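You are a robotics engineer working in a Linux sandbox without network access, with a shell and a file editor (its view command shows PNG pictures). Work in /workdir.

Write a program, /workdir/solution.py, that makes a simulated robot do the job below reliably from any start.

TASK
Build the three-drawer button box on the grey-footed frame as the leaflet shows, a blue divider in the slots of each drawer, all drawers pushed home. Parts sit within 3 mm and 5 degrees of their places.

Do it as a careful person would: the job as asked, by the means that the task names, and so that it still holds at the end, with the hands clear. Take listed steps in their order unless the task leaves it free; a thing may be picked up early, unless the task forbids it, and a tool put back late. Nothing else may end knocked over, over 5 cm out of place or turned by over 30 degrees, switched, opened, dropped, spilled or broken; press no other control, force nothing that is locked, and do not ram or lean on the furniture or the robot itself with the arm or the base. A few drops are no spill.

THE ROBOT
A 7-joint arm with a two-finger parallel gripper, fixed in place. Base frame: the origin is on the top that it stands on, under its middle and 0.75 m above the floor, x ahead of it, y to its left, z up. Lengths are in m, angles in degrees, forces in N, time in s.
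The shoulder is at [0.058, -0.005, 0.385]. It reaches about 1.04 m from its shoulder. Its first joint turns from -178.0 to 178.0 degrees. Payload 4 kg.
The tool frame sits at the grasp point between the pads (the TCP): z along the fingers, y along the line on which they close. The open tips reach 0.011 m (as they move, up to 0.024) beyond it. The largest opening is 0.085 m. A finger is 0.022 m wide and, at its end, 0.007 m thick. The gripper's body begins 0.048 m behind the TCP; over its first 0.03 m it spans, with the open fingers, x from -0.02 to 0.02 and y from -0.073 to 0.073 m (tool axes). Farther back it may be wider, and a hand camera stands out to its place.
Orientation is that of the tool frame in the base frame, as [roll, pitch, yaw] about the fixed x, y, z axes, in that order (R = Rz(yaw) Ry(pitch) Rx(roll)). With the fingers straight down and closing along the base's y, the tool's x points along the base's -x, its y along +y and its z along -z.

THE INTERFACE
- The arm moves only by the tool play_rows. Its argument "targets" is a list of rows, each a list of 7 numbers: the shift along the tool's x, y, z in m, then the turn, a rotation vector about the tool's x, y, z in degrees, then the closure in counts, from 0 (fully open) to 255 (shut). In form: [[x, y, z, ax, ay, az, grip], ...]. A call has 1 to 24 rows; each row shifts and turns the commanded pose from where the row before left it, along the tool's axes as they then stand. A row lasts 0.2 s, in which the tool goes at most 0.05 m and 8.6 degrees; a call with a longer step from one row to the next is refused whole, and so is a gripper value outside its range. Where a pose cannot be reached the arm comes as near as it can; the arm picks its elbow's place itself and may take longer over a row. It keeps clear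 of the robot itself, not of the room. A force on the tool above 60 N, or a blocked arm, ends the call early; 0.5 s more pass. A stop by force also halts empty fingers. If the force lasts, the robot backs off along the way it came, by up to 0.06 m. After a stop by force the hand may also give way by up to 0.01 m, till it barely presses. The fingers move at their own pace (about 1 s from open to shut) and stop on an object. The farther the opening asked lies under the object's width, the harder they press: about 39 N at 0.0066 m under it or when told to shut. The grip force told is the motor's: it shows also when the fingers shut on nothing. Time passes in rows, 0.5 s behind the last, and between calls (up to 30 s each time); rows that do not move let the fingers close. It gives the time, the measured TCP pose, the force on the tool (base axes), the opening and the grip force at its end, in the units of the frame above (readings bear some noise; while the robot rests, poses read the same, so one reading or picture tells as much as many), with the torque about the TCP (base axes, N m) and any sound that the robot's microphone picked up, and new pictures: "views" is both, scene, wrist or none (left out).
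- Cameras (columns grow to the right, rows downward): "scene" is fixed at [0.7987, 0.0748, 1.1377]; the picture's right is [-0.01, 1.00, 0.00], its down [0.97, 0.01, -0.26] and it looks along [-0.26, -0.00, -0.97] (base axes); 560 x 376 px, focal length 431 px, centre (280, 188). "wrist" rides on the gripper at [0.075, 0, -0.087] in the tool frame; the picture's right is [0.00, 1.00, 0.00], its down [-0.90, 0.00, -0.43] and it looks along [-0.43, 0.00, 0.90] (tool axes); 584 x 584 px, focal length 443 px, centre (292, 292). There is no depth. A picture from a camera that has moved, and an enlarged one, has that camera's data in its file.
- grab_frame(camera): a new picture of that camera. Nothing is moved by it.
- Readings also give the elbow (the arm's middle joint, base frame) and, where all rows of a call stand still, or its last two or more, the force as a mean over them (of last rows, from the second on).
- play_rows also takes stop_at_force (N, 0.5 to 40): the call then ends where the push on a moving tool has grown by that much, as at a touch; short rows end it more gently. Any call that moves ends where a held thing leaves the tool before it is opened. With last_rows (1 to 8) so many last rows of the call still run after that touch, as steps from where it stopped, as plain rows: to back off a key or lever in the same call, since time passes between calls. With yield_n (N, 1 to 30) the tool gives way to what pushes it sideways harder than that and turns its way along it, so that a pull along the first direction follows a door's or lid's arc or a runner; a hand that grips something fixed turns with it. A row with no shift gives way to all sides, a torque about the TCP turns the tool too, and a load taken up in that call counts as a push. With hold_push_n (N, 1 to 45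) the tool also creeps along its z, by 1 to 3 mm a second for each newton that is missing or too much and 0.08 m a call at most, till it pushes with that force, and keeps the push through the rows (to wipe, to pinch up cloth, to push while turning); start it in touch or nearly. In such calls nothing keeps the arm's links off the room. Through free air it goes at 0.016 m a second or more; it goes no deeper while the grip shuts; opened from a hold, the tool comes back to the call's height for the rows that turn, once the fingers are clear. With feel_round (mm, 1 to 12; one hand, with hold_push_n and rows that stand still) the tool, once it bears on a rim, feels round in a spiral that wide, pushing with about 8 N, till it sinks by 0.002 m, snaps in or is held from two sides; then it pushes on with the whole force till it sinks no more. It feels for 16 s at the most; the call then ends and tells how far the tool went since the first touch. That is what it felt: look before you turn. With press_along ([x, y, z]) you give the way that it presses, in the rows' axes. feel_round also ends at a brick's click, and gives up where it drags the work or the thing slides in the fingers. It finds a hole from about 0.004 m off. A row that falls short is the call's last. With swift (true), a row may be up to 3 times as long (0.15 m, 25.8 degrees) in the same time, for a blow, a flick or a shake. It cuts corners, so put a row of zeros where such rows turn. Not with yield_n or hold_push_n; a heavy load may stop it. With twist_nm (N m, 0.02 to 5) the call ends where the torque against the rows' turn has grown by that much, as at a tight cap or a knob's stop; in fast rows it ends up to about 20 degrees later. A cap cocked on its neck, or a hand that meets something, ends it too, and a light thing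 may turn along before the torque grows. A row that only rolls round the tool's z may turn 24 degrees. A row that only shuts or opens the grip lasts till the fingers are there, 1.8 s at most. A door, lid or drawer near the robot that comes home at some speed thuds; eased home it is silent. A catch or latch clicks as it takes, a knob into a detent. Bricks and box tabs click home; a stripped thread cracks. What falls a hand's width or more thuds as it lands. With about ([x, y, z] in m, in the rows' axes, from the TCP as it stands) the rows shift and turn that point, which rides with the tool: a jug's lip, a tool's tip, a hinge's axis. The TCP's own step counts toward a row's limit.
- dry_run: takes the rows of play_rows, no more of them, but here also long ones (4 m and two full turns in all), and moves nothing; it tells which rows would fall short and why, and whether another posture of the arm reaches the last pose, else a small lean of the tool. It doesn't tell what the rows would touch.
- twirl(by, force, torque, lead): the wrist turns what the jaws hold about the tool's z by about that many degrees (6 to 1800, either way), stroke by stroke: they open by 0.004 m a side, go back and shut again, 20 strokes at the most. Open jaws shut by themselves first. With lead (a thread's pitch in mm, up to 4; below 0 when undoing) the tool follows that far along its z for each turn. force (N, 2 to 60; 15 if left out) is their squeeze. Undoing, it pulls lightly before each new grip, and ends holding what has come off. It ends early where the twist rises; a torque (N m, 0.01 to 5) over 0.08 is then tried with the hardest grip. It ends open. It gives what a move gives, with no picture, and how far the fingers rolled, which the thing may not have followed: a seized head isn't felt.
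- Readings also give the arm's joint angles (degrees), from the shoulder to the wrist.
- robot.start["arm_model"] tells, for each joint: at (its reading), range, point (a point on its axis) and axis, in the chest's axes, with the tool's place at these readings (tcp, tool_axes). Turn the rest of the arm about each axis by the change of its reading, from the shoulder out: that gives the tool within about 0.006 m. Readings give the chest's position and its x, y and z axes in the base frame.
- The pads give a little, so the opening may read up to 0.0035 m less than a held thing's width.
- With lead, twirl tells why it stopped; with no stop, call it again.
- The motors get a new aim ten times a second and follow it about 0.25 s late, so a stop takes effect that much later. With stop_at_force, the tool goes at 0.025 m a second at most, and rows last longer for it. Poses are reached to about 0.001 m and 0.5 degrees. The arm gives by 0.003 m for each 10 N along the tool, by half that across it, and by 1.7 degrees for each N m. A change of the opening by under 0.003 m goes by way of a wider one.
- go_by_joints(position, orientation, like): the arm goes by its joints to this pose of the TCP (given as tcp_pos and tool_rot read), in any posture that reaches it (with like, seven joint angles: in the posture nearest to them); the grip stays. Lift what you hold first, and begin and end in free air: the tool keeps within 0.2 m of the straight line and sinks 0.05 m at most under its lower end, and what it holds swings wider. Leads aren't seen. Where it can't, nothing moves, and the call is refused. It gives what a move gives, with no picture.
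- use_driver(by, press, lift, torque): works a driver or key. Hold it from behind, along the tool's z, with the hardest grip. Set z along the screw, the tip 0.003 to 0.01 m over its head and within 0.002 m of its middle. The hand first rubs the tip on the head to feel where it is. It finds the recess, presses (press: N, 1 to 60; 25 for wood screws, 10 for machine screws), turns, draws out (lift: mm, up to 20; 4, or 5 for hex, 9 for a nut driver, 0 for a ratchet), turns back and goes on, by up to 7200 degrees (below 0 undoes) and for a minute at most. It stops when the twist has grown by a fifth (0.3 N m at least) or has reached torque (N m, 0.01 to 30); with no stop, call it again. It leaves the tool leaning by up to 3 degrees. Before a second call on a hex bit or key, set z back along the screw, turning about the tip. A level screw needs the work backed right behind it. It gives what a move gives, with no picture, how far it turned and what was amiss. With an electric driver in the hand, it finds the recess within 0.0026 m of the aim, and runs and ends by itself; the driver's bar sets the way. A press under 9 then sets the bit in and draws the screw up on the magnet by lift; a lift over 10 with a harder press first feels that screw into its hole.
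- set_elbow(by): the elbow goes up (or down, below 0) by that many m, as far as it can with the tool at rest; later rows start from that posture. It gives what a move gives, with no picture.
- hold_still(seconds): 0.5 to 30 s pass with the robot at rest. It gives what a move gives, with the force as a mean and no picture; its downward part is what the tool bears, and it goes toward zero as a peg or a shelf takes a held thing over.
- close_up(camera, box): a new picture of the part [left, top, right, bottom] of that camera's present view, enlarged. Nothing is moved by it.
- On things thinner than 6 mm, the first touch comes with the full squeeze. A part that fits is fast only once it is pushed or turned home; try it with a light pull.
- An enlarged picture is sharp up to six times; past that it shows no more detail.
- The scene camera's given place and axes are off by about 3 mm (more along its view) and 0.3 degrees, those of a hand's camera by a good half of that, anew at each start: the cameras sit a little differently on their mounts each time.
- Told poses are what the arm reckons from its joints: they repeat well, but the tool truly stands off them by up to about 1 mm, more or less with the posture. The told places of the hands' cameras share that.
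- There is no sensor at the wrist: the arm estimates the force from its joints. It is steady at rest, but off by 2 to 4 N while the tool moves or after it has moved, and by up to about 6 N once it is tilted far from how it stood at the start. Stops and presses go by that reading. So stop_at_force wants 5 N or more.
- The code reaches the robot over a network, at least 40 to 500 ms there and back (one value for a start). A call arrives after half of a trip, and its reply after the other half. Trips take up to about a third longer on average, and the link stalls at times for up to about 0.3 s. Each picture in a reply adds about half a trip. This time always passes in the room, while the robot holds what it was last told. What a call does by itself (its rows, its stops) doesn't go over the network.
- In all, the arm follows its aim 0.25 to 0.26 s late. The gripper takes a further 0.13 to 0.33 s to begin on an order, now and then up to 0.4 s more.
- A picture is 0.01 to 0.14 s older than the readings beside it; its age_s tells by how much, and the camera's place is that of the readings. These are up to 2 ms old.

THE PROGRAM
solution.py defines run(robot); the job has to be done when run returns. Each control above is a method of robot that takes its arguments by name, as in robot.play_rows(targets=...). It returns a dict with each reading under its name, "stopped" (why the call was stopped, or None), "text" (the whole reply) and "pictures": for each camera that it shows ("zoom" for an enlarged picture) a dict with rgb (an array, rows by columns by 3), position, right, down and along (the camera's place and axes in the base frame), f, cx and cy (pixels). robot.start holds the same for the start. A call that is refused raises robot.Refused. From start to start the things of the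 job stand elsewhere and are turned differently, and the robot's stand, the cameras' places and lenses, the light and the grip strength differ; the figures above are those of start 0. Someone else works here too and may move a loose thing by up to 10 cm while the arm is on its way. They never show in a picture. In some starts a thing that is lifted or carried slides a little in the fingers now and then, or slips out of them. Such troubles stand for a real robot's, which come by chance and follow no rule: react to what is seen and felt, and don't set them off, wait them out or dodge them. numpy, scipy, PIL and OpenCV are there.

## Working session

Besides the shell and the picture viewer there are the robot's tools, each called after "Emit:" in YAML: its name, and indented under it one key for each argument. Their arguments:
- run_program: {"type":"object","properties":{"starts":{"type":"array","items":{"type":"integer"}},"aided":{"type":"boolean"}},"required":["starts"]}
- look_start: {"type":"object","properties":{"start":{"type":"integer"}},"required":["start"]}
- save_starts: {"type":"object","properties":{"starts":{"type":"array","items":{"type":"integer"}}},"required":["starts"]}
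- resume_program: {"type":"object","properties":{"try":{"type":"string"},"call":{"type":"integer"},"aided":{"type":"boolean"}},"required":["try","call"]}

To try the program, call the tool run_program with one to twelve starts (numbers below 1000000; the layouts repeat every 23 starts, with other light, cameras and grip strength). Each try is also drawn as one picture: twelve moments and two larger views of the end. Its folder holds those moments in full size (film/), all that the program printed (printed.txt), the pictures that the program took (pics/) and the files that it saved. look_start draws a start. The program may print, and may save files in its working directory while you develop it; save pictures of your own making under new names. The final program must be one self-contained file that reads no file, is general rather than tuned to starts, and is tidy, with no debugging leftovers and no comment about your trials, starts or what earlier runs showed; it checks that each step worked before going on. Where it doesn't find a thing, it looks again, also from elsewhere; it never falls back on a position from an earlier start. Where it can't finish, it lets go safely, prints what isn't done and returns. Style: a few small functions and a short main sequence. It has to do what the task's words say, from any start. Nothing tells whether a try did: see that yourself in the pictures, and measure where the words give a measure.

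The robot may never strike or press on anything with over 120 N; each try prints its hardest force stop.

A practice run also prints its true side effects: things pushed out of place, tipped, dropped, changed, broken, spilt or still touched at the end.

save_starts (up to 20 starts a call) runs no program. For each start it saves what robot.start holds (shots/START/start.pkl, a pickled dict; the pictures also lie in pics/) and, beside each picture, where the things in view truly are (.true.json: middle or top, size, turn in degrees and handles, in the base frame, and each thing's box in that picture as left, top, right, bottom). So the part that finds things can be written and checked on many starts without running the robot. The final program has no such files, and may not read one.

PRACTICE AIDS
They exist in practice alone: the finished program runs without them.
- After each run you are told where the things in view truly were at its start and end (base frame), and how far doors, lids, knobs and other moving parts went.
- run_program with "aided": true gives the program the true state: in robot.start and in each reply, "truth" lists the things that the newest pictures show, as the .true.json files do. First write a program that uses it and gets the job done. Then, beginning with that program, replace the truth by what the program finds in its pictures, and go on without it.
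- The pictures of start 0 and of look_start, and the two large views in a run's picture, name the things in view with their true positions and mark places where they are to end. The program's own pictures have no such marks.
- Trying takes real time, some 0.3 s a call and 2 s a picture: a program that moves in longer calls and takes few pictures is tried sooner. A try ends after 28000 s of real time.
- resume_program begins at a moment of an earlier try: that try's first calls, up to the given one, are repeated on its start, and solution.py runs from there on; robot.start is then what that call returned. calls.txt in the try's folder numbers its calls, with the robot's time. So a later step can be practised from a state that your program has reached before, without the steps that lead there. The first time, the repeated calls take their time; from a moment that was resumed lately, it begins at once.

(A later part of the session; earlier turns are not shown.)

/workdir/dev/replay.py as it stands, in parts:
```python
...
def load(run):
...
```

```bash
cd /workdir; cat src/e_plan.py
```

```text
# ---------------------------------------------------------------- planning

# A wall to pinch: the middle of its edge, its direction, shifts along it, fingertip depths, and the side to come from.
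Wall = collections.namedtuple('Wall', 'middle along shifts depths side width', defaults=(0, 3))
# A way to pinch it: the tool's poses in the part's frame before and after the fingers close, and the way out.
Grasp = collections.namedtuple('Grasp', 'cost opened closed up width opening roll dip', defaults=(0, 0))
# A seat in a host, or with no host on the table. A drawer is lowered `pull` short of its seat and then slid home.
Target = collections.namedtuple('Target', 'host seat pull', defaults=(0,))
Plan = collections.namedtuple('Plan', 'cost part grasp target', defaults=(np.inf, None, None, None))

FRAME_WALLS = [Wall((x, y, 50), 90 * (y == 0), (0, 22 if y else 15), (34, 22))
               for x, y in ((58, 0), (-58, 0), (0, 58.5))]
WALLS = {
    'frame': FRAME_WALLS,
    'base': FRAME_WALLS,
    'tray': [Wall((x, y, 26), 90 * (y == 0), (0, 20), (18,)) for x, y in ((58, 0), (-58, 0), (0, 58.5), (0, -58.5))],
    'drawer': [Wall((0, -56.5, 43), 0, (37, 34), (23, 17)), Wall((0, 56.5, 43), 0, (24,), (23,)),
               Wall((53.5, 0, 43), 90, (0, 25), (23,)), Wall((-53.5, 0, 43), 90, (0, 25), (23,))],
    'divider': [Wall((0, 0, 38), 90, (0, 20, 32), (21, 14, 9)),
                *(Wall((side / 60, 0, 19), 90, (0, 15), (5.2,), side, 38) for side in (90, -90))],
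}


@functools.cache
def grasps(kind):
    """Ways to pinch a part. For more reach the hand may lean along the wall, or across it, which tips the part up
    as the fingers close. A lying divider can be taken by its two long edges, or scooped up where it overhangs."""
    found, part = [], Thing(kind, pose())
    for wall in WALLS[kind]:
        shifts, leans = sorted({*wall.shifts, *np.negative(wall.shifts)}), (0, 15, -15, 30, -30, 45, -45)
        for shift, depth, turn, lean in itertools.product(shifts, wall.depths, (0, 180), leans):
            pinch = (pose(wall.middle, (0, 0, wall.along)) @ pose(turn=(wall.side, 0, 0))
                     @ pose((shift, 0, -depth / 2), (0, 0, turn)))
            tool = pointing((0, 0, -depth / 2), 0, lean)
            tool = moved(tool, (-14 * tool[0, 2], 0, 11 * abs(tool[2, 0]) - 24 * tool[2, 2]))
            if hand(pinch @ tool, wall.width + PLAY, wall.width / 2 + 1).grown((2, 0, 2)).gap([part]) < 0.2:
                continue
            cost = abs(lean) / 15 + abs(abs(shift) - wall.shifts[0]) / 20 + (wall.depths[0] - depth) / 4
            cost += 1.5 * (shift * np.cos(np.radians(turn)) > 20)       # the camera would look past its end
            plain = Grasp(cost, pinch @ tool, pinch @ tool, pinch[:3, 2], wall.width, wall.width + PLAY)
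            found.append(plain)
            for roll in (10, -10, 20, -20, 28, -28) * (not wall.side):
                opened = pinch @ pose(turn=(roll, 0, 0)) @ tool
                tips_up = (opened @ inv(plain.closed))[2, 3] > 0 or kind == 'divider'
                if tips_up and hand(opened, plain.opening).gap([part]) > 1.5:
                    found.append(plain._replace(cost=cost + abs(roll) * 0.6, opened=opened, roll=abs(roll)))
            for roll in (45, -45) * (kind == 'divider' and depth == 9):
                opened = pose(turn=(0, roll, 0)) @ raised(plain.closed, -9.5)   # the divider slides out as it tips up
                found.append(plain._replace(cost=cost + 4, opened=opened, opening=35, dip=16))
    return sorted(found, key=lambda grasp: grasp.cost)


def approach(part, grasp):
    """Tool poses that lead to a grasp. To scoop, one finger goes in under the overhanging edge and lifts it."""
    tool, up = part.pose @ grasp.opened, part.pose[:3, :3] @ grasp.up
    low = raised(tool, -grasp.dip)
    return [*2 * [moved(low, 18 * up)], low, low, tool] if grasp.dip else [moved(tool, 30 * up), tool]


def effort(tool, opening, things):
    """How awkward it is to come down to a tool pose among those things; infinite where it can't be done."""
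    cost = strain(tool) + strain(raised(tool, 60)) if tool[2, 2] < -0.6 else np.inf
    if cost == np.inf:
        return cost
    gap = min(hand(raised(tool, height), opening, 1.5).gap(things) for height in (0, 60, 130))
    return cost + 10 / gap if gap > 2 else np.inf


def picking_effort(job, part, grasp):
    """How awkward it is to take a part by a grasp; more so where much the same has failed before."""
    *before, tool = approach(part, grasp)
    things = job.things(part)
    if grasp.dip and (abs(part.pose[2, 0]) < 0.99 or any(hand(t, grasp.opening).gap(things) < -1 for t in before[1:3])):
        return np.inf
    return effort(tool, grasp.opening, things) + 3 * sum(norm((tool - t) / (0.3, 0.3, 0.3, 30)) < 1 for t in job.failed)


def goal_of(target):
    return target.seat if target.host is None else target.host.pose @ target.seat


def entry_of(target):
    return goal_of(target) @ pose((0, -target.pull, 0))


def placing_effort(job, part, tool, width, target):
    """Effort of putting a part on a target, with the tool at that pose in the part's frame."""
    ends = [entry_of(target), goal_of(target)] if target.pull else [goal_of(target)]
    cost = max(effort(end @ tool, width + PLAY, job.things(part)) for end in ends)
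    way = norm(goal_of(target)[:3, 3] - part.middle) * (target.host is None)
    return cost + (30 - target.pull) / 10 * (target.pull > 0) + way / 200


def has_room(job, part, target):
    return part.at(entry_of(target)).gap(job.things(part, *job.stack * (target.host is not None))) > 2.5


def targets_for(job, kind):
    """The ways in which a part of that kind can go onto the box."""
    host = job.stack[-1] if kind == 'divider' else job.top_frame
    turns = (0, 180) if kind in ('divider', 'tray') else (0,)
    pulls = (30, 15, 4) if kind == 'drawer' else (0,)
    return [Target(host, pose(SEATS[kind], (0, 0, turn)), pull) for turn in turns for pull in pulls]


def picks(job, part):
    """The grasps by which a part can be taken as it lies, each with its cost."""
    for grasp in grasps(part.kind):
        cost = grasp.cost + picking_effort(job, part, grasp)
        if cost < np.inf:
            yield Plan(cost, part, grasp)


def best_transfer(job, part, starts, targets):
    """The cheapest plan that goes on from one of a part's picks, given by rising grasp cost, to one of the targets."""
    best, targets = Plan(), [target for target in targets if has_room(job, part, target)]
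    for cost, _, grasp, _ in starts if targets else ():
        if grasp.cost > best.cost:
            break
        for target in targets if cost < best.cost else ():
            plan = Plan(cost + placing_effort(job, part, grasp.closed, grasp.width, target), part, grasp, target)
            best = cheapest([best, plan])
    return best


def cheapest(plans):
    return min([Plan(), *plans], key=lambda plan: plan.cost)


@contextlib.contextmanager
def supposing(part, where):
    here, part.pose = part.pose, where
    yield
    part.pose = here


def to_box(job, part):
    """A plan that takes a part straight to the box. A scooped part sits too vaguely in the fingers for that."""
    return best_transfer(job, part, (p for p in picks(job, part) if not p.grasp.dip), targets_for(job, part.kind))


def direct_plan(job, kind):
    return cheapest(to_box(job, part) for part in job.loose if part.kind == kind)


def overhang_plan(job, kind):
    """A plan that lays a fallen divider on the rack with its top edge overhanging, where it can be scooped up."""
    seats = [job.fixed['rack'].pose @ spin(yaw) @ pose((side - 25, 0, 24), (0, 90, 0)) @ spin(turn)
             for yaw, side in zip((0, 90, 180, 270), (58, 40, 58, 40)) for turn in (0, 180)]
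    plans = []
    for part, seat in itertools.product([t for t in job.loose if t.kind == kind == 'divider' and not t.upright], seats):
        plan = best_transfer(job, part, picks(job, part), [Target(None, seat)])
        with supposing(part, raised(seat, -4.5)):
            plans.append(plan._replace(cost=plan.cost + cheapest(p for p in picks(job, part) if p.grasp.dip).cost))
    return cheapest(plans)


def free_spots(job, part):
    """A few spots of bare table, apart from each other, with room for the part; the handiest first."""
    cells = GRID[::2, ::2][around(job.wood, 0, 88)[::2, ::2] > 0.95]
    awkward = abs(norm((cells - SHOULDER)[:, :2], axis=1) - 480)
    awkward += sum(norm(cells - thing.middle, axis=1) for thing in (job.stack[0], part)) / 3
    things, spots = job.things(part, job.fixed['table']), []
    room = 40 if part.kind == 'divider' else 12
    for spot in cells[np.argsort(awkward)]:
        if len(spots) < 5 and all(norm(spot - other) > 70 for other in spots):
            if all(part.at(spin(yaw)).resting(spot).gap(things) > room for yaw in (0, 45, 90, 135)):
                spots.append(spot)
    return spots


def rests_for(job, part):
    """Targets that stand a part on bare table."""
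    return [Target(None, part.at(spin(yaw)).resting(spot).pose)
            for spot in free_spots(job, part) for yaw in range(0, 360, 45)]


def detour_plan(job, kind):
    """A plan that sets down the part itself, a neighbour or the bare base elsewhere, so that the step can be done."""
    def cost_with(part, where):
        with supposing(part, where):
            return direct_plan(job, kind).cost

    movable = sorted((t for t in job.loose if t.kind != 'divider'), key=lambda t: norm(t.middle - job.stack[0].middle))
    in_the_way = [t for t in movable if cost_with(t, raised(t.pose, 2000)) < np.inf]
    for part in in_the_way + [t for t in job.loose if t.kind == kind] + job.stack * (job.done == 0):
        starts, plans = list(picks(job, part)), []
        for target in rests_for(job, part) * bool(starts):
            plan = best_transfer(job, part, starts, [target])
            if plan.part is not None and sum(p.cost < np.inf for p in plans) < 6:
                plans.append(plan._replace(cost=plan.cost + cost_with(part, target.seat)))
        if cheapest(plans).part is not None:
            return cheapest(plans)
    return Plan()


def holder_of(job, part):
    """What a loose part lies in or on: a part of the box or, if it is a divider, any other."""
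    others = [t for t in (job.known if part.kind == 'divider' else job.stack) if t.kind != 'divider']
    under = [t for t in others if abs(apply(inv(t.pose), part.middle)[:2]).max() < 60]
    return max(under, key=lambda t: t.pose[2, 3], default=None)


def strays(job):
    """The loose parts that lie in or on another, dividers first."""
    return sorted((part for part in job.loose if holder_of(job, part)), key=lambda t: t.kind != 'divider')


def clearing_plan(job, kind):
    """A plan that takes a stray part to its seat if that is the step, or else to the table."""
    part = strays(job)[0]
    plan = to_box(job, part) if part.kind == kind else Plan()
    return plan if plan.part else best_transfer(job, part, picks(job, part), rests_for(job, part))


def choose_plan(job, kind):
    """The most direct plan there is for a step; stray parts come first."""
    planners = [clearing_plan] if strays(job) else [direct_plan, detour_plan, overhang_plan]
    return next((plan for plan in (planner(job, kind) for planner in planners) if plan.part), Plan())


def tipping_plan(job, part):
    """A plan that takes a part and puts it back, with the fingers leaning backward so that it can be tipped far."""
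    starts = (p._replace(cost=p.cost + 20 * (1 + p.grasp.closed[2, 0])) for p in picks(job, part))
    targets = targets_for(job, part.kind) if holder_of(job, part) else [Target(None, part.pose)]
    return best_transfer(job, part, starts, targets)


def tipping_path(job):
    """Tool poses that turn the held part over, low above the barest table within reach."""
    bare, things = around(job.wood, 0, 100), job.things(job.fixed['table'])

    def merit(path):
        below = job.held.at(path[-1] @ job.grip).middle * (1, 1, 0)
        room = min(60, Thing('divider', pose(below)).gap(things)) + min(20, job.gap_at(path[-1], things))
        return bare.flat[norm(GRID - below, axis=2).argmin()] + room / 150

    paths = ([outward(bearing, 700, 170, lean) for lean in range(0, 106, 15)] for bearing in range(-90, 120, 3))
    return clear_height(job, max(paths, key=merit))


def drag_for(job, part):
    """Where shut fingertips press on a lying divider, and a shift to where its edges can be pinched."""
    things, bare = job.things(part), GRID[around(job.wood, 0, 56) > 0.9]

    def shift_cost(shift):
        end = (part.middle + shift) * (1, 1, 0)
        gap = min(part.at(moved(raised(part.pose, 4), shift * k / 6)).gap(things) for k in range(1, 7))
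        pinches = [pointing(end + (0, 0, 18), heading(part.pose[:3, 1]) + turn) for turn in (0, 180)]
        free = gap > 0 and norm(bare - end, axis=1).min() < CELL
        return min(effort(tool, 38 + PLAY, things) for tool in pinches) + norm(shift) / 40 if free else np.inf

    def press_cost(tool):
        return max(effort(moved(raised(tool, 4), shift * k / 2), 3, things) for k in range(3))

    shift = min((apply(spin(yaw), (way, 0, 0)) for yaw in range(0, 360, 30) for way in (40, 80, 130, 200)),
                key=shift_cost)
    press = min((pointing(apply(part.pose, (0, y, 19)), yaw, lean) @ pose((11 * np.sign(lean), 0, -25.5))
                 for y in (0, 35, -35) for lean in (0, 20, -20, 40, -40) for yaw in range(0, 360, 45)), key=press_cost)
    if shift_cost(shift) + press_cost(press) == np.inf:
        raise Trouble('the divider is out of reach')
    return press, shift


def clear_height(job, path, doubt=0):
    """The path, lifted where the hand or its load would otherwise pass close to something.
    What can be moved counts as larger by the doubt; the room's walls have their margin built in."""
    things = [t.grown(-20 * (t.kind == 'corner') if t in job.fixed.values() else doubt) for t in job.things(job.held)]
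    margin, lowest = 12 if job.held is None else 20, min(p[2, 3] for p in path)
    for floor in [lowest, *range(int(lowest) + 12, 520, 12)]:
        lifted = [within_reach(raised(p, max(0, floor - p[2, 3]))) for p in path]
        if all(job.gap_at(p, things) > margin for p in lifted):
            return lifted
    raise Trouble('no free way')


def viewpoint(job, thing, tool):
    """A pose a little above the tool pose, and turned like it, that gives a good view of the thing."""
    def cost(where):
        camera = Camera(job.arm.lens, where @ MOUNT, job.carried_at(where))
        _, normals, motion = camera.sight(thing, pose(thing.middle), job.things(thing, job.held), 2)
        rate = np.einsum('ni,nij->nj', normals, motion)
        spread = np.sqrt(np.trace(inv(rate.T @ rate + np.diag(RESTING ** -2))))
        cut_off = np.mean(abs(camera.project(thing.grown(8).corners) - camera.centre).max(1) > camera.centre.min())
        return 3 * spread + 60 / (len(rate) + 1) + 3 * cut_off + norm(where[:3, 3] - tool[:3, 3]) / 150

    level = spin(facing_of(tool))
    spots = [within_reach(moved(tool, apply(level, shift))) for shift in
             itertools.product((-90, -45, 0, 45), (-100, -50, 0, 50, 100), (35, 65, 100, 150))]
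    things = job.things(job.held)
    free = [s for s in spots if posture(s)[5] < 108
            and min(job.gap_at(s, things), job.gap_at(s, [thing.grown((60, 60, 0))])) > 15]
    return min(free, key=cost, default=within_reach(raised(tool, 200)))
```

```bash
cd /workdir; cat src/f_job.py
```

```text
# ---------------------------------------------------------------- looking

class Job:
    """What is known of the table: fixed things, loose parts, the box so far, and the part in the hand."""

    def __init__(self, robot):
        self.arm, self.loose, self.stack = Arm(robot), [], []
        self.fixed = {kind: Thing(kind, pose()) for kind in ('stand', 'table')}
        self.held = self.grip = self.plan = self.dropped = self.wood = None
        self.rests = []         # where the held part is set down if it doesn't go onto the box
        self.failed = []        # tool poses of grasps that came to nothing
        self.box_seen = False
        self.misses = 0         # how often the present step's part has been tried in its seat

    @property
    def done(self):
        return max(0, len(self.stack) - 1)

    @property
    def top_frame(self):
        return [t for t in self.stack if t.kind in ('base', 'frame')][-1]

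    @property
    def known(self):
        return self.loose + self.stack * self.box_seen

    def things(self, *without):
        return [t for t in [*self.fixed.values(), *self.loose, *self.stack] if t not in without]

    def carried_at(self, tool):
        return [hand(tool, max(18, self.arm.width))] + ([] if self.held is None else [self.held.at(tool @ self.grip)])

    def gap_at(self, tool, things):
        return min(carried.gap(things) for carried in self.carried_at(tool))

    def missing(self):
        needed = collections.Counter(STEPS[self.done:] + [self.done] * (not self.box_seen))
        return needed - collections.Counter(t.kind for t in [*self.loose, self.held] if t)

    def move(self, thing, where):
        """Takes a thing's new pose; a frame of the box takes the whole box along."""
        thing.pose = where
        if thing in self.stack:
            for part, place in zip(self.stack, PLACES):
                part.pose = where @ pose(place - PLACES[self.stack.index(thing)])

    def add(self, thing):
        if thing.kind == self.done:
            self.stack, self.box_seen = self.stack or [Thing('base', thing.pose)], True
            self.move(self.stack[0], thing.pose)
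        else:
            self.loose.append(thing)

    def forget(self, thing):
        if thing in self.stack:
            self.box_seen = False
        self.loose = [t for t in self.loose if t is not thing]


def close_up(job, camera, view, spot):
    half = int(min(125 * view.scale(spot), view.size.min() / 2 - 1))
    u, v = np.clip(view.project(spot), half, view.size - half - 1).astype(int).tolist()
    close = job.arm.view(camera, [u - half, v - half, u + half, v + half])
    close.blockers = view.blockers
    return close


def levelled(thing, height):
    return thing.at(pose((*thing.pose[:2, 3], height), (0, 0, heading(thing.pose[:3, 0]))))


def search_boxes(job, camera, view):
    """Identifies what stands at each likely spot, until no box part is missing."""
    frame, tray, drawer = (Thing(kind, pose()) for kind in ('frame', 'tray', 'drawer'))
    box = Thing(job.done, pose((0, 0, 8)))
    spots = box_spots(view)
    if job.done and not job.box_seen:
        spots = [job.stack[0].middle] + box_spots(view, job.stack[-1].middle[2] * 0.7) + spots
    for spot in spots:
        if set(job.missing()) - {'divider'} and all(norm((t.middle - spot)[:2]) > 60 for t in job.known):
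            close = close_up(job, camera, view, spot + (0, 0, 25))
            found = identify(close, spot, [frame, tray, drawer, box], job.known, reach=36)
            if found.kind in ('frame', 0):
                found = identify(close, found.middle, [box if has_foot(close, found) else frame], job.known, reach=12)
            if found.share > GOOD and found.kind in job.missing():
                job.add(levelled(found, 8 * (found.kind == job.done)))


def search_dividers(job, camera, view):
    """Picks the dividers out of each blue spot; the three standing ones tell where their rack is."""
    for spot in divider_spots(view):
        if 'divider' not in job.missing():
            return
        close = close_up(job, camera, view, spot + (0, 0, 25))
        while 'divider' in job.missing():
            dividers = [t for t in job.known if t.kind == 'divider']
            blue = blue_only(close, dividers)
            found = identify(blue, spot, [Thing('divider', pose((0, 0, 6)))], job.known, reach=66)
            rest = levelled(found, 6)
            if 'rack' in job.fixed:
                fallen = identify_fallen(blue, spot, 'divider', job.known, reach=66)
                if plausible(blue, fallen) and fallen.surplus > found.surplus + 10 and abs(fallen.pose[2, 2]) < 0.9:
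                    found = rest = fallen
            if found.share < 0.5 or found.surplus < 10 or blueness(blue, found) < 0.2:
                break
            job.add(rest)
            if len(dividers) == 2 and 'rack' not in job.fixed and not job.done:
                middle = np.mean([t.middle for t in dividers + [rest]], 0) * (1, 1, 0)
                job.fixed['rack'] = Thing('rack', pose(middle, (0, 0, heading(rest.pose[:3, 0]))))


def search_dropped(job, camera, view):
    """Looks for the box part that last left the hand: at a slant on the table below, and on the box if that is near."""
    part, fits = job.dropped, []
    if part is None or part.kind not in set(job.missing()) - {'divider'}:
        return
    near = norm((part.middle - job.top_frame.middle)[:2]) < 150
    for spot in [part.middle * (1, 1, 0)] + [apply(job.top_frame.pose, (0, 0, z)) for z in (4, 44) if near]:
        fit = identify_fallen(close_up(job, camera, view, spot + (0, 0, 25)), spot, part.kind, job.known, reach=66)
        if fit.share > GOOD and fit.surplus > 40 and plausible(view, fit) and fit.gap(job.stack) > -12:
            fits.append(fit)
    if fits:
        job.add(max(fits, key=lambda t: t.surplus))


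def search_inside(job, camera, view):
    """Looks for a divider inside the other parts. Unless it stands in the slots, it is taken to lie on the floor."""
    for part in [t for t in job.loose + job.stack[1:][-1:] if t.kind != 'divider' and 'rack' in job.fixed]:
        dividers = [t for t in [*job.known, job.held] if t and t.kind == 'divider']
        opening = Thing('opening', part.pose, block((-45, 45), (-48, 48), (15, 16)))
        area = np.sum(unknown_blue(view, dividers) & view.outline(opening)) / view.scale(part.middle) ** 2
        if area > 200 and 'divider' in job.missing():
            seated = Thing('divider', part.pose @ pose(SEATS['divider']))
            fit = locate(close_up(job, camera, view, part.middle), seated, (6, 6, 0, 0, 0, 2), job.known)
            job.add(fit if fit.share > 0.85 else seated.turned((0, 90, 0)).resting(apply(part.pose, (28, 0, 3))))


def room_corner(leaflet, rack, wood):
    """The room's walls, square to the rack: one just behind the leaflet's prop, one just past the table's left end."""
    yaw = heading(leaflet.pose[:3, 0])
    where = pose(leaflet.middle * (1, 1, 0), (0, 0, yaw + wrap(4 * (heading(rack.pose[:3, 0]) - yaw)) / 4))
    end = apply(inv(where), GRID[around(wood, 0, 24) > 0.9])[:, 0].min() - 60
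    walls = block((end, 2000), (150, 900), (0, 2000)) + block((-2000, end), (-2000, 900), (0, 2000))
    return Thing('corner', where, walls)


def park(job, turn, lean):
    """Draws the arm in toward its stand, clear of the scene camera's view, with the wrist camera looking out."""
    arm, scene = job.arm, 1000 * np.array(job.arm.robot.start['pictures']['scene']['position'])
    bearing = np.clip(heading(scene - SHOULDER) + turn, -100, 70)
    goal, high = outward(bearing, 360, 450, lean), raised(arm.tool, max(0, 360 - arm.tool[2, 3]))
    path = [within_reach(spin(wrap(bearing - heading(wrist_of(high))) * k / 8) @ high) for k in range(8)]
    walls = [t for t in job.fixed.values() if t.kind == 'corner']
    with contextlib.suppress(Trouble):      # a swing goes wide, so the arm first turns away from the walls
        arm.follow(*path[:1 + sum(hand(tool).gap(walls) < 200 for tool in path)])
    if hand(goal, arm.width).gap(job.fixed.values()) > 30:
        arm.swing(goal)


def survey(job):
    """Looks for everything that is missing, with both cameras and from one place after another."""
    for place in [None] * bool(job.stack) + [(0, 25), (-50, 35), (50, 35), (0, 55), (0, 0)]:
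        if place:
            park(job, *place)
        else:
            travel(job, within_reach(raised(job.arm.tool, min(140, 400 - job.arm.tool[2, 3]))))
        for camera in ('scene', 'wrist') if place else ('wrist', 'scene'):
            view = job.arm.view(camera)
            view.blockers = job.carried_at(job.arm.tool)
            if camera == 'scene' and place:
                job.wood = table_maps(view, 0)[0]
                leaflet = find_leaflet(view)
                if leaflet.share > GOOD:
                    job.fixed['leaflet'] = leaflet.grown(8)
            for search in (search_boxes, search_dropped, search_inside, search_dividers):
                search(job, camera, view)
            if 'leaflet' in job.fixed and 'rack' in job.fixed and 'corner' not in job.fixed:
                job.fixed['corner'] = room_corner(job.fixed['leaflet'], job.fixed['rack'], job.wood)
            if not job.missing() and 'leaflet' in job.fixed:
                return


def look(job):
    """A wrist view, with the held part measured anew in it, since it may slide in the fingers."""
    view, tool, part = job.arm.view('wrist'), job.arm.tool, job.held
    if part is not None:
        if job.arm.width < 1:
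            raise Trouble('the hand is empty')
        fit = in_hand(view, part.at(tool @ job.grip), tool, job.things())
        if fit.count and fit.share < 0.4:
            raise Slid(f'the {part.kind} cannot be made out in the fingers')
        part.pose, job.grip = fit.pose, inv(tool) @ fit.pose
        view.blockers.append(fit.grown(1))
    return view


def refresh(job, view, things, reach, slack=RESTING):
    """Measures anew those of the things that the view shows well."""
    for thing in things:
        fit = locate(view, thing, (reach, reach, 0, 0, 0, 2), job.things(thing), slack)
        if fit.share > GOOD and fit.surplus > 25:
            thing.pose = fit.pose


def refresh_drawer(job, view, drawer):
    """Measures the box's top drawer anew. If it has come out, it counts as a loose part again."""
    home, out = (locate(view, drawer, (1.5, reach, 0, 0, 0, 2), job.things(drawer), KNOWN, drawer.pose)
                 for reach in (1.5, 24))
    if out.share > max(GOOD, home.share + 0.1) and out.error(drawer.pose) > 3 or 0 < max(out.share, home.share) < 0.55:
        drawer.pose = out.pose
        job.loose.append(job.stack.pop())
        raise Trouble('the drawer has come out')
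    refresh(job, view, [drawer], 1.5, KNOWN)


def sight(job, thing, tool, doubt=(100, 100, 0)):
    """Goes to look at a thing with the hand turned as at that tool pose, and measures it.
    A drawer of the box is found by way of its frame."""
    travel(job, viewpoint(job, thing, tool), doubt)
    view, outer = look(job), job.top_frame if thing in job.stack else thing
    perched = thing.kind == 'divider' and thing.gap(job.stack) > 5      # it may stand on the rack, or on the table
    fit = locate(view, outer, (16, 16, 12 * perched, 0, 0, 7), job.things(outer))
    if thing in job.loose and (fit.share < 0.85 or not thing.upright):
        fallen = settled(view, locate_fallen(view, fit, job.things(thing)), job.things(thing))
        fit = fallen if fallen.share > fit.share + 0.1 or not thing.upright else fit
    if fit.share < GOOD or not (fit.upright or plausible(view, fit)):
        job.forget(thing)
        raise Trouble(f'the {thing.kind} is not where it was')
    job.move(outer, fit.pose)
    job.loose = [t for t in job.loose if t is thing or t.kind != thing.kind or norm(t.middle - thing.middle) > 15]
    if thing is not outer:
        refresh_drawer(job, view, thing)
    refresh(job, view, [t for t in job.things(thing, *job.stack) if t.kind in ('frame', 'drawer', 'tray', 'rack')], 10)
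    return view


# ---------------------------------------------------------------- handling

DITHERS = [(0, 0, 0), (0, 0, 0), (0.8, 0, 0), (-0.8, 0, 0), (0, -0.8, 0)]     # added to the aim, try by try


def travel(job, goal, doubt=0, down=True):
    """Goes up, across just clear of everything, and down to the goal, or else stays above it."""
    job.arm.glide(clear_height(job, route(job.arm.tool, goal), doubt))
    if down:
        job.arm.follow(goal, goal)


def pinch(job, part, grasp):
    """Closes the fingers on a part; gives the part as it should then be."""
    arm, (*before, tool) = job.arm, approach(part, grasp)
    travel(job, before[0], down=False)
    arm.grip(grasp.opening)
    feel = 4 * (grasp.width > 3)        # beside a flat divider, the fingertips feel for what it lies on
    if arm.ease(*before, raised(tool, -feel), step=5) > 3 + 1.5 * feel:
        raise Trouble(f'the fingers met something on the way to the {part.kind}')
    if feel:
        arm.follow(raised(arm.tool, 1.2))
    miss = offset(tool, arm.tool) * (1, 0, 1, 0, 1, 0)
    arm.grip(0)
    job.forget(part)
    if not 0.9 * grasp.width - 1.2 < arm.width < grasp.width + 2.5 + (grasp.roll + grasp.dip) / 3:
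        raise Trouble(f'the fingers did not close on the {part.kind} as they should')
    return part.at(arm.tool @ inv(grasp.closed @ pose(miss[:3], miss[3:])))


def fetch(job, plan):
    """Pinches the plan's part, notes how it shows in the fingers, and lifts it off."""
    arm, part, grasp, believed = job.arm, plan.part, plan.grasp, plan.part.pose
    tool = part.pose @ grasp.opened
    job.failed.append(tool)
    if abs(arm.joints[2]) > 50 or abs(arm.joints[4]) > 90:      # the arm has grown twisted
        park(job, 0, 0)
    sight(job, part, raised(tool, 20))
    if part.error(believed) > 35 or picking_effort(job, part, grasp) == np.inf:
        raise Trouble(f'the {part.kind} lies otherwise than it seemed')
    fit = pinch(job, part, grasp)
    job.failed.pop()
    if part.kind != 'divider':
        view, slack = arm.view('wrist'), FIRM + SLIDING * (0.5 + grasp.roll / 8)
        fit = locate(view, fit, (0, 2, 0, 0, 0, 0), job.things(part), FIRM, arm.tool)
        fit = traced(view, locate(view, fit, (1.5, 0, grasp.roll / 8, 0, 0, 0), (), slack, arm.tool))
    job.held, job.plan, job.grip, part.edges = part, plan, inv(arm.tool) @ fit.pose, fit.edges
    job.rests = [plan.target] * (plan.target.host is None)
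    if part.kind != 'divider' and part.upright and part.corners[:, 2].min() < 5:
        job.rests.append(Target(None, part.pose))
        job.wood[norm((GRID - part.middle)[..., :2], axis=2) < 90] = 1
    arm.follow(raised(arm.tool, 20), step=8)


def let_go(job, where):
    part, job.held = job.held, None
    part.pose, part.edges, job.dropped = where, None, part.at(where)
    job.arm.release()
    if part in job.stack:
        job.box_seen = True
    else:
        job.loose.append(part)


def handiest(job, targets):
    """The target that suits the held part best as it sits in the fingers, if any does."""
    start = Plan(0, job.held, job.plan.grasp._replace(closed=inv(job.grip)))
    return best_transfer(job, job.held, [start], targets).target


def resting_place(job):
    """Where the held part can be set down: as planned, where it came from, on a bare spot, or straight below."""
    for targets in [*([rest] for rest in job.rests), rests_for(job, job.held)]:
        if target := handiest(job, targets):
            return target.seat
    below = job.held.at(job.arm.tool @ job.grip)
    return below.resting(below.middle * (1, 1, 0)).pose


def set_down(job):
    """Lowers the held part until it bears, allowing that it may hang low in the fingers, and lets go."""
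    place = resting_place(job)
    travel(job, raised(place, 45) @ inv(job.grip), (0, 0, 45), down=False)
    job.arm.ease(raised(place, -1) @ inv(job.grip), step=4, force=10)
    let_go(job, place)


def way_in(kind, target):
    """Offsets from the seat, in the axes of the host, through which a part goes home.
    A close-fitting part goes in tilted, its low end first and then against its wall, which makes room for the other."""
    out = -target.pull
    if kind == 'drawer':
        return [pose((-2.3, out, 54), (0, 4, 0)), *2 * [pose((-2.3, out, 45.5), (0, 4, 0))],
                *2 * [pose((0.9, out, 45.5), (0, 4, 0))], pose((1.2, out, 39)), pose((0, out, 30)), pose((0, out, 2)),
                *3 * [pose((0, 0.8, 2))], pose((0, 0.8, -1))]
    if kind == 'divider':
        return [pose((0, -3, 46), (-5, 0, 0)), *2 * [pose((0, -3, 37), (-5, 0, 0))],
                *2 * [pose((0, 0.7, 37), (-5, 0, 0))], pose((0, 1, 32)), pose((0, 0.7, -1))]
    return [pose((0, 0, 13)), pose((0, 0, -1))]


def insert(job, target):
    """Lowers the held part into its seat, sliding a drawer home, and checks that it sits there."""
    arm, part, way = job.arm, job.held, way_in(job.held.kind, target)

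    def tool_at(step):
        return target.host.pose @ pose(DITHERS[job.misses % len(DITHERS)]) @ step @ target.seat @ inv(job.grip)

    sight(job, target.host, raised(tool_at(way[0]), -10))
    travel(job, raised(tool_at(way[0]), 4))
    refresh(job, look(job), [target.host], 3, KNOWN)
    arm.settle(tool_at(way[0]))
    arm.ease(*map(tool_at, way[1:]))
    job.misses += 1
    look(job)
    if part.error(goal_of(target)) > 3.5:
        raise Trouble(f'the {part.kind} did not go home')


def in_place(job, part, target):
    """Whether the part that was let go is seen to sit in its place."""
    view = sight(job, part, job.arm.tool, 0)
    if part.kind in ('drawer', 'divider'):
        refresh(job, view, [target.host], 3, KNOWN)
    free, seated = (polish(view, part.at(p), p, KNOWN, job.things(part)) for p in (part.pose, goal_of(target)))
    if seated.share > free.share - 0.05:    # seen nearly edge-on, a part fits several poses alike
        part.pose = seated.pose
    return part.error(goal_of(target)) < 2.8


def install(job):
    """Puts the held part onto the box, in the handiest way that its grip allows."""
    part, target = job.held, handiest(job, targets_for(job, job.held.kind)) or job.plan.target
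    insert(job, target)
    let_go(job, part.pose)
    if not any(in_place(job, part, target) for _ in range(2)):
        raise Trouble(f'the {part.kind} is not in its place')
    job.forget(part)
    job.stack.append(part)
    job.misses = 0


def drag(job, part):
    """Draws a lying divider into the open with the shut fingertips."""
    arm, (press, shift) = job.arm, drag_for(job, part)
    travel(job, raised(press, 20), down=False)
    arm.grip(0)
    arm.ease(raised(press, -20), step=5)
    arm.follow(moved(raised(arm.tool, -3), shift), step=15)


def deliver(job):
    """Takes the held part to where its plan leads."""
    if job.plan.target.host is not None and job.held.kind == STEPS[job.done]:
        install(job)
    else:
        set_down(job)


def tip_out(job, holder):
    """Takes up a part in which a divider lies, turns it over above bare table, and puts it back."""
    if holder is job.stack[-1] and job.done:
        job.loose.append(job.stack.pop())
    plan = tipping_plan(job, holder)
    if plan.part is None:
        raise Trouble(f'the {holder.kind} with the divider in it cannot be taken')
    fetch(job, plan)
    path = tipping_path(job)
    travel(job, path[0])
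    for tool in path + path[::-1]:
        job.arm.swing(tool)
    deliver(job)


def make_way(job, kind):
    """Where no part can be taken: tips out a divider that lies in another part, draws one out of its corner,
    or has the parts looked for anew."""
    print(f'No {kind} can be taken as things lie')
    for part in strays(job)[:1] or [t for t in job.loose if t.kind == kind]:
        if part.kind == 'divider' and holder_of(job, part):
            job.forget(part)
            tip_out(job, holder_of(job, part))
        elif part.kind == 'divider' and not part.upright:
            sight(job, part, pointing(part.middle + (0, 0, 40), heading(part.middle - SHOULDER)))
            job.forget(part)
            drag(job, part)
        else:
            job.forget(part)


def attempt(job, kind):
    """One go at a step of the leaflet: its part is put in, or something is moved to make that possible."""
    if job.missing():
        survey(job)
    if not job.box_seen or 'rack' not in job.fixed:
        raise Trouble('the grey-footed frame or the rack is not to be seen')
    if job.held is None:
        plan = choose_plan(job, kind)
        if plan.part is None:
            return make_way(job, kind)
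        fetch(job, plan)
    deliver(job)


def recover(job, put_back):
    """Gets the hand clear, and sets a held part down if asked to."""
    arm = job.arm
    if job.held is not None and arm.width < 1:
        job.dropped, job.held = job.held.at(arm.tool @ job.grip), None
    if job.held is None:
        arm.release()
    arm.follow(clear_height(job, [arm.tool])[0], step=10)
    if put_back and job.held is not None:
        set_down(job)


def build(job):
    """Works through the steps; a part that has slid, or missed its seat three times, is gripped anew."""
    goes, trouble = collections.Counter(), None
    while job.done < len(STEPS) and goes[job.done] < 20:
        goes[job.done] += 1
        try:
            if trouble:
                recover(job, put_back=isinstance(trouble, Slid) or job.misses % 3 == 0 < job.misses)
            trouble = attempt(job, STEPS[job.done])
        except (Trouble, job.arm.robot.Refused) as error:
            print(f'Step {job.done + 1}: {error}')
            trouble = error


def run(robot):
    job = Job(robot)
    build(job)
    with contextlib.suppress(Trouble):
        recover(job, put_back=True)
    with contextlib.suppress(Trouble):
        job.arm.follow(within_reach(raised(job.arm.tool, 100)))
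    if job.done < len(STEPS):
        print('Not done:', ', '.join(STEPS[job.done:]))
```

```bash
cd /workdir; ls runs/037_start3 | head -30; sed -n 130,160p runs/037_start3/calls.txt | cut -c1-260
```

```text
calls.txt
film
film.png
log.pkl
pics
printed.txt
solution.py
state1.pkl
state110.pkl
state159.pkl
state209.pkl
state258.pkl
state307.pkl
state357.pkl
state407.pkl
state456.pkl
state505.pkl
state558.pkl
state60.pkl
state611.pkl
state668.pkl
state722.pkl
state750.pkl
state8.pkl
v001.jpg
v002.jpg
v003.jpg
v004.jpg
v005.jpg
v006.jpg
130 298.7 s play_rows
131 301.4 s play_rows
132 303.1 s play_rows
133 304.1 s play_rows
134 306.2 s play_rows
135 310.4 s play_rows
136 311.9 s play_rows
137 314.1 s go_by_joints
138 316.9 s go_by_joints
139 319.5 s go_by_joints
140 322.1 s go_by_joints
141 324.7 s go_by_joints
142 327.2 s go_by_joints
143 329.6 s go_by_joints
144 331.8 s play_rows
145 332.9 s go_by_joints
146 334.9 s go_by_joints
147 337.2 s go_by_joints
148 339.8 s go_by_joints
149 342.4 s go_by_joints
150 345.0 s go_by_joints
151 347.5 s go_by_joints
152 350.3 s go_by_joints
153 354.2 s play_rows
154 355.7 s play_rows
155 356.8 s play_rows
156 359.7 s play_rows
157 361.2 s play_rows
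158 362.3 s play_rows
159 364.1 s play_rows
160 365.6 s play_rows
```

```bash
cd /workdir; cat dev/debug.py; cat dev/xr.py; cat dev/sab2.py
```

```text
# ================= DEBUG LAYER (development builds only) =================
import pickle as _pk, time as _tm, sys as _sy
np.set_printoptions(suppress=True, precision=1, linewidth=200)
_S = {'n': 0, 'clock': 0, 'calls': 0, 't0': _tm.time(), 'log': [], 'job': None}
def _p(*a): print(f"[{_S['clock']:6.1f} c{_S['calls']}]", *a)
def _ps(T):
    return f"{T[:3,3]} yaw {heading(T[:3,0]):.2f} tilt {np.degrees(T[2,0]):.2f},{np.degrees(T[2,1]):.2f}"
class _Proxy:
    def __init__(s, r): s._r = r; s.start = r.start; s.Refused = r.Refused
    def __getattr__(s, name):
        f = getattr(s._r, name)
        def g(**kw):
            _S['calls'] += 1
            try: r = f(**kw)
            except s.Refused as e:
                _p('REFUSED', name, str(e)[:200]); _S['log'].append((name, kw, e.args)); raise
            _S['log'].append((name, kw, r)); _S['clock'] = r.get('clock', _S['clock']); _S['last'] = r
            if r.get('stopped'): _p('   STOP', r['stopped'][:60], r.get('force'), r.get('tcp_pos'), r.get('joint angles'))
            extra = [l for l in r['text'].split('\n') if any(w in l.lower() for w in ('sound', 'heard', 'thud', 'click', 'short', 'leant', 'out of reach')) and name != 'set_elbow']
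            if name == 'set_elbow': _p('   elbow', r['joint angles'])
            if extra: _p('   TEXT', extra)
            return r
        return g
_view0 = Arm.view
def _view(self, camera, box=None):
    v = _view0(self, camera, box); r = _S['last']['pictures']
    _S['n'] += 1; v.n = _S['n']; v.canvas = cv2.resize((r['zoom'] if box else r[camera])['rgb'][..., ::-1], None, fx=1.5, fy=1.5, interpolation=cv2.INTER_CUBIC)
    if not _S.get('quiet'): cv2.imwrite(f'v{v.n:03d}.jpg', v.canvas)
    return v
Arm.view = _view
def _draw(view, t, others):
    px, nm, _ = view.sight(t, pose(), others)
    if len(px) and not _S.get('quiet'):
        miss, c = view.nearest_edges(px, nm, 2)
        for p, ok in zip(px, (abs(miss) < 1) & (c > 0.015)):
            cv2.circle(view.canvas, tuple(np.round((p * 1.5 + .25) * 4).astype(int)), 4, (0, 255, 0) if ok else (0, 0, 255), -1, cv2.LINE_AA, 2)
        cv2.imwrite(f'v{view.n:03d}.jpg', view.canvas)
    return len(px)
_locate0, _identify0 = locate, identify
def locate(view, thing, reach, others=(), slack=RESTING, pivot=None):
    t = _locate0(view, thing, reach, others, slack, pivot)
    who = _sy._getframe(1).f_code.co_name
    if who not in ('__init__', 'identify', 'slid_box', 'in_hand', '<listcomp>', '<genexpr>', 'refresh_drawer', 'settled') and (t.share > 0 or who != 'refresh'):
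        n = _draw(view, t, others) if who != 'refresh' or t.share > GOOD else t.count
        if who != 'refresh' or n > 60 and (thing in _S['job'].stack or norm(offset(thing.pose, t.pose)[:3]) > 7 and t.share > GOOD):
            d = offset(thing.pose, t.pose) if pivot is None else offset(pivot, t.pose @ inv(thing.pose) @ pivot)
            _p(f'   v{view.n} {who} {t.kind} share {t.share:.2f} n {n:.0f} d {d[:3]} {np.round(d[3:],2).tolist()}', _ps(t.pose) if who != 'look' else '')
    return t
def identify(view, spot, rests, others=(), reach=30):
    t = _identify0(view, spot, rests, others, reach); n = _draw(view, t, others)
    _p(f'   v{view.n} identify {t.kind} share {t.share:.2f} surplus {t.surplus:.0f} blue {blueness(view, t):.2f} n {n}', _ps(t.pose)); return t
_in_hand0 = in_hand
def in_hand(view, held, tool, others):
    try: t = _in_hand0(view, held, tool, others)
    except Slid:
        _draw(view, held, others); _p(f'   v{view.n} in_hand {held.kind} TOO FAR'); raise
    n = _draw(view, t, others); d = offset(tool, t.pose @ inv(held.pose) @ tool)
    _p(f'   v{view.n} in_hand {t.kind} share {t.share:.2f} n {n} d {d[:3]} {np.round(d[3:],2).tolist()}', 'SLID' if abs(d[[0,2,4]]).max() > .2 else '', strip_marks(view, tool) if t.kind == 'divider' else ''); return t
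_ease0 = Arm.ease
def _ease(self, *a, **k):
    goal = a[-1]; d0 = offset(self.tool, goal); r = _ease0(self, *a, **k)
    d = offset(self.tool, goal); _p(f"   ease {norm(d0[:3]):.0f} left {goal[:3,3]-self.tool[:3,3]} {d[3:]} F {_S['last']['force']}"); return r
Arm.ease = _ease
def _trace(name, show):
    f = globals()[name]
    def g(job, *a, **k):
        _S['job'] = job; _p(name, show(job, *a, **k)); return f(job, *a, **k)
    globals()[name] = g
_trace('fetch', lambda j, p: f"{p.part.kind} {_ps(p.part.pose)} at {p.grasp.closed[:3,3]} down {(p.part.pose @ p.grasp.opened)[:3,2]} roll {p.grasp.roll} w {p.grasp.width} dip {p.grasp.dip} cost {p.cost:.1f} joints {j.arm.joints}" + (f' DETOUR to {_ps(goal_of(p.target))}' if p.target.host not in j.stack else ''))
_trace('insert', lambda j, t: f"{j.held.kind} pull {t.pull} misses {j.misses} w {j.arm.width:.1f} joints {j.arm.joints}")
_trace('let_go', lambda j, w: f"{_ps(w)} joints {j.arm.joints} ideal {posture(j.arm.tool)}")
_trace('survey', lambda j: dict(j.missing()))
_trace('park', lambda j, *a: a)
_trace('drag', lambda j, t: f'{t.middle} up {t.pose[2,:3]} along {heading(t.pose[:3,1]):.0f}')
_trace('tip_out', lambda j, t: f'{t.kind} {t.middle}')
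_trace('set_down', lambda j: f'w {j.arm.width:.1f}')
_trace('recover', lambda j, put_back: f'put_back {put_back} w {j.arm.width:.1f}')
_settled0 = settled
def settled(view, thing, others):
    _p(f'   v{view.n} free {thing.kind} share {thing.share:.2f} surplus {thing.surplus:.0f} mid {thing.middle} up {np.round(thing.pose[2,:3],2).tolist()}')
    t = _settled0(view, thing, others); n = _draw(view, t, ())
    _p(f'   v{view.n} fallen {t.kind} share {t.share:.2f} surplus {t.surplus:.0f} blue {blueness(view, t):.2f} mid {t.middle} low {t.corners[:,2].min():.1f} up {np.round(t.pose[2,:3],2).tolist()}'); return t
_err0 = Thing.error
def _err(self, where):
    e = _err0(self, where); d = offset(where, self.pose); who = _sy._getframe(1).f_code.co_name
    if who not in ('<lambda>', 'in_hand', 'look', 'slid_box', 'slid_divider'): _p(f'   {who} error {self.kind} {e:.1f} {d[:3]} {d[3:]}')
    return e
Thing.error = _err
_attempt0 = attempt
def attempt(job, kind):
    _S['job'] = job
    if job.held is None and job.stack:
        st = {k: v for k, v in vars(job).items() if k not in ('arm', 'plan', 'rests')}
        def raw(t): return (t.kind, t.pose, t.boxes)
        st.update(loose=[raw(t) for t in job.loose], stack=[raw(t) for t in job.stack], fixed={k: raw(t) for k, t in job.fixed.items()}, dropped=job.dropped and raw(job.dropped))
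        _pk.dump((st, job.arm.mount, job.arm.closure, job.arm.lens, job.arm.robot.start['pictures']['scene']), open(f"state{_S['calls']}.pkl", 'wb'))
    _p('attempt', job.done, kind)
    return _attempt0(job, kind)
_run0 = run
def run(robot):
    try: _run0(_Proxy(robot))
    finally:
        _p('END real', round(_tm.time() - _S['t0']), 'done', _S['job'].done if _S['job'] else None)
        if not _S.get('quiet'): _pk.dump((robot.start, _S['log']), open('log.pkl', 'wb'))

# ---- practice only: goes on from a resumed moment
import json as _js
def run(robot):
    spec = _js.load(open('/workdir/dev/resume.json'))
    first = _pk.load(open(f"/workdir/runs/{spec['run']}/log.pkl", 'rb'))[0]
    r = _Proxy(robot); now = robot.start; r.start = first
    job = Job(r); job.arm.note(now); job.arm.closure = spec.get('closure', 255); _S['job'] = job; _S['last'] = now
    if 'state' in spec:
        st, _, job.arm.closure, _, _ = _pk.load(open(f"/workdir/runs/{spec['run']}/state{spec['state']}.pkl", 'rb'))
        st.update(loose=[Thing(*t) for t in st['loose']], stack=[Thing(*t) for t in st['stack']], fixed={k: Thing(*t) for k, t in st['fixed'].items()}, dropped=st['dropped'] and Thing(*st['dropped']))
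        vars(job).update(st)
    else:
        x, y, yaw = spec['base']
        job.stack = [Thing(k, pose()) for k in ['base', *STEPS[:spec['done']]]]; job.box_seen = True
        job.move(job.stack[0], pose((x, y, 8), (0, 0, yaw)))
        x, y, yaw = spec['rack']; job.fixed['rack'] = Thing('rack', pose((x, y, 0), (0, 0, yaw)))
    try:
        if 'pre' in spec: exec(spec['pre'], globals(), {'job': job, 'arm': job.arm})
        recover(job, False)
        build(job)
        job.arm.follow(within_reach(raised(job.arm.tool, 100)))
    finally:
        _p('END real', round(_tm.time() - _S['t0']), 'done', job.done)
        _pk.dump((first, _S['log']), open('log.pkl', 'wb'))

# ---- practice only: lets go of chosen parts above the box, to exercise the search and the pick-up there
import json as _js
def _maybe(job, where):
    arm = job.arm
    if 'drops' not in _S:
        spec = _S['spec'] = _js.load(open('/workdir/dev/sab2.json'))
        rng = _S['rng'] = np.random.default_rng(int(arm.robot.start['pictures']['scene']['rgb'].sum()) + spec.get('seed', 0))
        _S['drops'] = {int(s): [str(rng.choice(spec['where'])) for _ in range(spec.get('repeat', 1))] for group, n in spec['groups'] for s in rng.choice(group, n, replace=False)}
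        _p('LET-GO PLAN', _S['drops'])
    todo = _S['drops'].get(job.done)
    if job.held is not None and job.plan.target.host in job.stack and todo and todo[-1] == where:
        todo.pop(); rng = _S['rng']
        turn = [0, 0, 0, *rng.normal(0, 2, 2), rng.normal(0, 3)]; shift = [*rng.normal(0, .004, 2), 0, 0, 0, 0]
        arm.note(arm.robot.play_rows(targets=[[*map(float, np.clip(turn, -4.5, 4.5)), 255]] * 2 + [[*map(float, shift), 255]] + [[*map(float, shift), 225]] * 3)); arm.play([STILL])
        _p('LET GO ON PURPOSE', where, job.held.kind, arm.tool[:3, 3]); raise Trouble('let go on purpose')
_look0 = look
def look(job):
    if _sy._getframe(1).f_code.co_name == 'sight': _maybe(job, 'view')
    if _sy._getframe(1).f_code.co_name == 'insert': _maybe(job, 'pre')
    return _look0(job)
_attempt1 = attempt
def attempt(job, kind):
    if job.done >= _S.get('spec', {}).get('until', 9): return None
    return _attempt1(job, kind)
```

```bash
cd /workdir; cat dev/load.py; python3 - <<'E'
import pickle, numpy as np
st, log = pickle.load(open('runs/037_start3/log.pkl','rb'))
for i,(name,kw,r) in enumerate(log[22:48],23):
    if isinstance(r,dict):
        print(i,name,r['clock'],r['tcp_pos'],r['tool_rot'],r['joint angles'],r['gripper_width'], [l for l in r['text'].split('\n') if 'sound' in l or 'heard' in l])
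    else: print(i,name,kw,r)
E
```

```text
import glob,pickle,json,time,sys
for _f in sorted(glob.glob('/workdir/src/*.py')): exec(compile(open(_f).read(),_f,'exec'))
np.set_printoptions(suppress=True,precision=1,linewidth=200)
KN={'grey-footed drawer frame':'base','white drawer frame':'frame','white top tray':'tray','frosted drawer':'drawer','blue divider':'divider'}
23 play_rows 303.1 [0.4257, 0.311, 0.0631] [-179.6, 45.2, -17.8] [31.0, 74.1, 18.5, 62.8, -43.3, 88.9, -18.6] 0.0032 []
24 play_rows 304.1 [0.4257, 0.311, 0.0631] [-179.6, 45.2, -17.8] [31.0, 74.1, 18.5, 62.8, -43.3, 88.9, -18.6] 0.0032 []
25 play_rows 306.2 [0.4256, 0.3109, 0.0831] [-179.5, 45.2, -17.6] [31.0, 71.9, 18.5, 63.8, -42.7, 89.8, -19.0] 0.0027 []
26 play_rows 310.4 [0.5531, 0.49, 0.2427] [179.8, 0.0, 44.9] [49.5, 65.1, 22.1, 27.8, -19.7, 88.9, 5.5] 0.0027 []
27 play_rows 311.9 [0.5527, 0.4899, 0.2414] [179.8, 0.0, 44.8] [49.5, 65.0, 22.1, 28.1, -19.7, 88.7, 5.5] 0.0027 []
28 go_by_joints 314.1 [0.5527, 0.4902, 0.2417] [-179.8, 0.3, 44.9] [44.9, 65.3, 1.1, 26.4, -1.2, 88.6, 0.5] 0.0027 []
29 go_by_joints 316.9 [0.5526, 0.4902, 0.242] [179.9, -14.7, 45.0] [44.2, 50.2, -1.3, 60.9, 1.3, 54.2, -0.6] 0.0027 []
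30 go_by_joints 319.5 [0.5534, 0.4901, 0.2425] [-179.8, -30.0, 44.9] [43.6, 42.8, -1.6, 82.9, 1.8, 24.4, -1.0] 0.0027 []
31 go_by_joints 322.1 [0.5536, 0.4903, 0.2422] [-179.9, -45.1, 44.8] [44.5, 41.0, -0.1, 99.4, 2.2, -5.5, -1.9] 0.0027 []
32 go_by_joints 324.7 [0.5531, 0.49, 0.2415] [179.9, -59.9, 45.0] [44.0, 44.9, -0.8, 110.6, 0.0, -35.5, 0.7] 0.0027 []
33 go_by_joints 327.2 [0.5528, 0.4904, 0.2412] [179.8, -75.1, 45.1] [44.0, 54.3, -0.9, 115.8, 0.3, -65.1, 0.7] 0.0027 []
34 go_by_joints 329.6 [0.5527, 0.4904, 0.241] [0.2, -89.8, -135.2] [43.9, 66.3, -0.8, 113.7, 0.7, -90.2, 0.7] 0.0032 []
35 go_by_joints {'position': [0.5529747468305831, 0.4899747468305833, 0.242], 'like': [45.000000000000014, 77.49078947763897, 0.0, 104.28901118597959, 0.0, -106.77980066361854, 0.0], 'orientation': [-1.2722218725854067e-14, -75.00000000000001, -135.0]} ('it found no way there; nothing moved',)
36 play_rows 331.8 [0.553, 0.4898, 0.2427] [0.2, -75.0, -135.2] [44.0, 77.4, -0.6, 105.3, 1.0, -107.7, 0.7] 0.0032 []
37 go_by_joints 332.9 [0.5529, 0.4898, 0.2414] [0.2, -75.0, -135.2] [44.0, 77.6, -0.6, 105.1, 1.0, -107.7, 0.7] 0.0032 []
38 go_by_joints 334.9 [0.5532, 0.49, 0.2423] [136.2, -90.0, 88.8] [43.8, 65.8, -1.0, 113.8, 0.8, -89.5, 1.0] 0.0032 []
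39 go_by_joints 337.2 [0.5528, 0.4897, 0.2412] [179.9, -74.9, 45.2] [43.4, 54.1, -1.4, 115.8, 0.5, -64.7, 1.1] 0.0032 []
40 go_by_joints 339.8 [0.5533, 0.4901, 0.2415] [-179.7, -60.1, 44.7] [43.3, 45.0, -1.7, 110.6, -0.1, -35.7, 1.3] 0.0032 []
41 go_by_joints 342.4 [0.5537, 0.4902, 0.2427] [179.8, -45.0, 45.2] [44.2, 40.9, -0.6, 99.2, -1.1, -5.2, 1.8] 0.0027 []
42 go_by_joints 345.0 [0.5531, 0.49, 0.2419] [179.9, -29.8, 45.2] [44.9, 42.7, 0.5, 82.9, -1.1, 24.5, 1.3] 0.0027 []
43 go_by_joints 347.5 [0.5533, 0.4902, 0.2415] [-180.0, -15.1, 45.1] [44.4, 50.0, -0.6, 61.5, 0.4, 53.4, 0.2] 0.0027 []
44 go_by_joints 350.3 [0.553, 0.4901, 0.2412] [179.9, 0.1, 45.1] [44.8, 65.1, 0.2, 27.0, -0.1, 88.0, 0.4] 0.0027 []
45 play_rows 354.2 [0.4448, 0.2292, 0.1401] [-179.7, 41.9, -18.6] [15.6, 61.9, 0.3, 70.8, -22.5, 84.4, -24.3] 0.0032 []
46 play_rows 355.7 [0.4447, 0.2296, 0.14] [-179.7, 41.9, -18.5] [15.7, 61.9, 0.3, 70.7, -22.5, 84.4, -24.3] 0.0032 []
47 play_rows 356.8 [0.4447, 0.2296, 0.14] [-179.7, 41.9, -18.5] [15.7, 61.9, 0.3, 70.7, -22.5, 84.4, -24.3] 0.0032 []
48 play_rows 359.7 [0.4336, 0.3393, 0.1408] [179.4, 41.3, -18.9] [25.1, 65.0, -1.6, 62.2, -26.0, 85.3, -35.0] 0.0032 []
```

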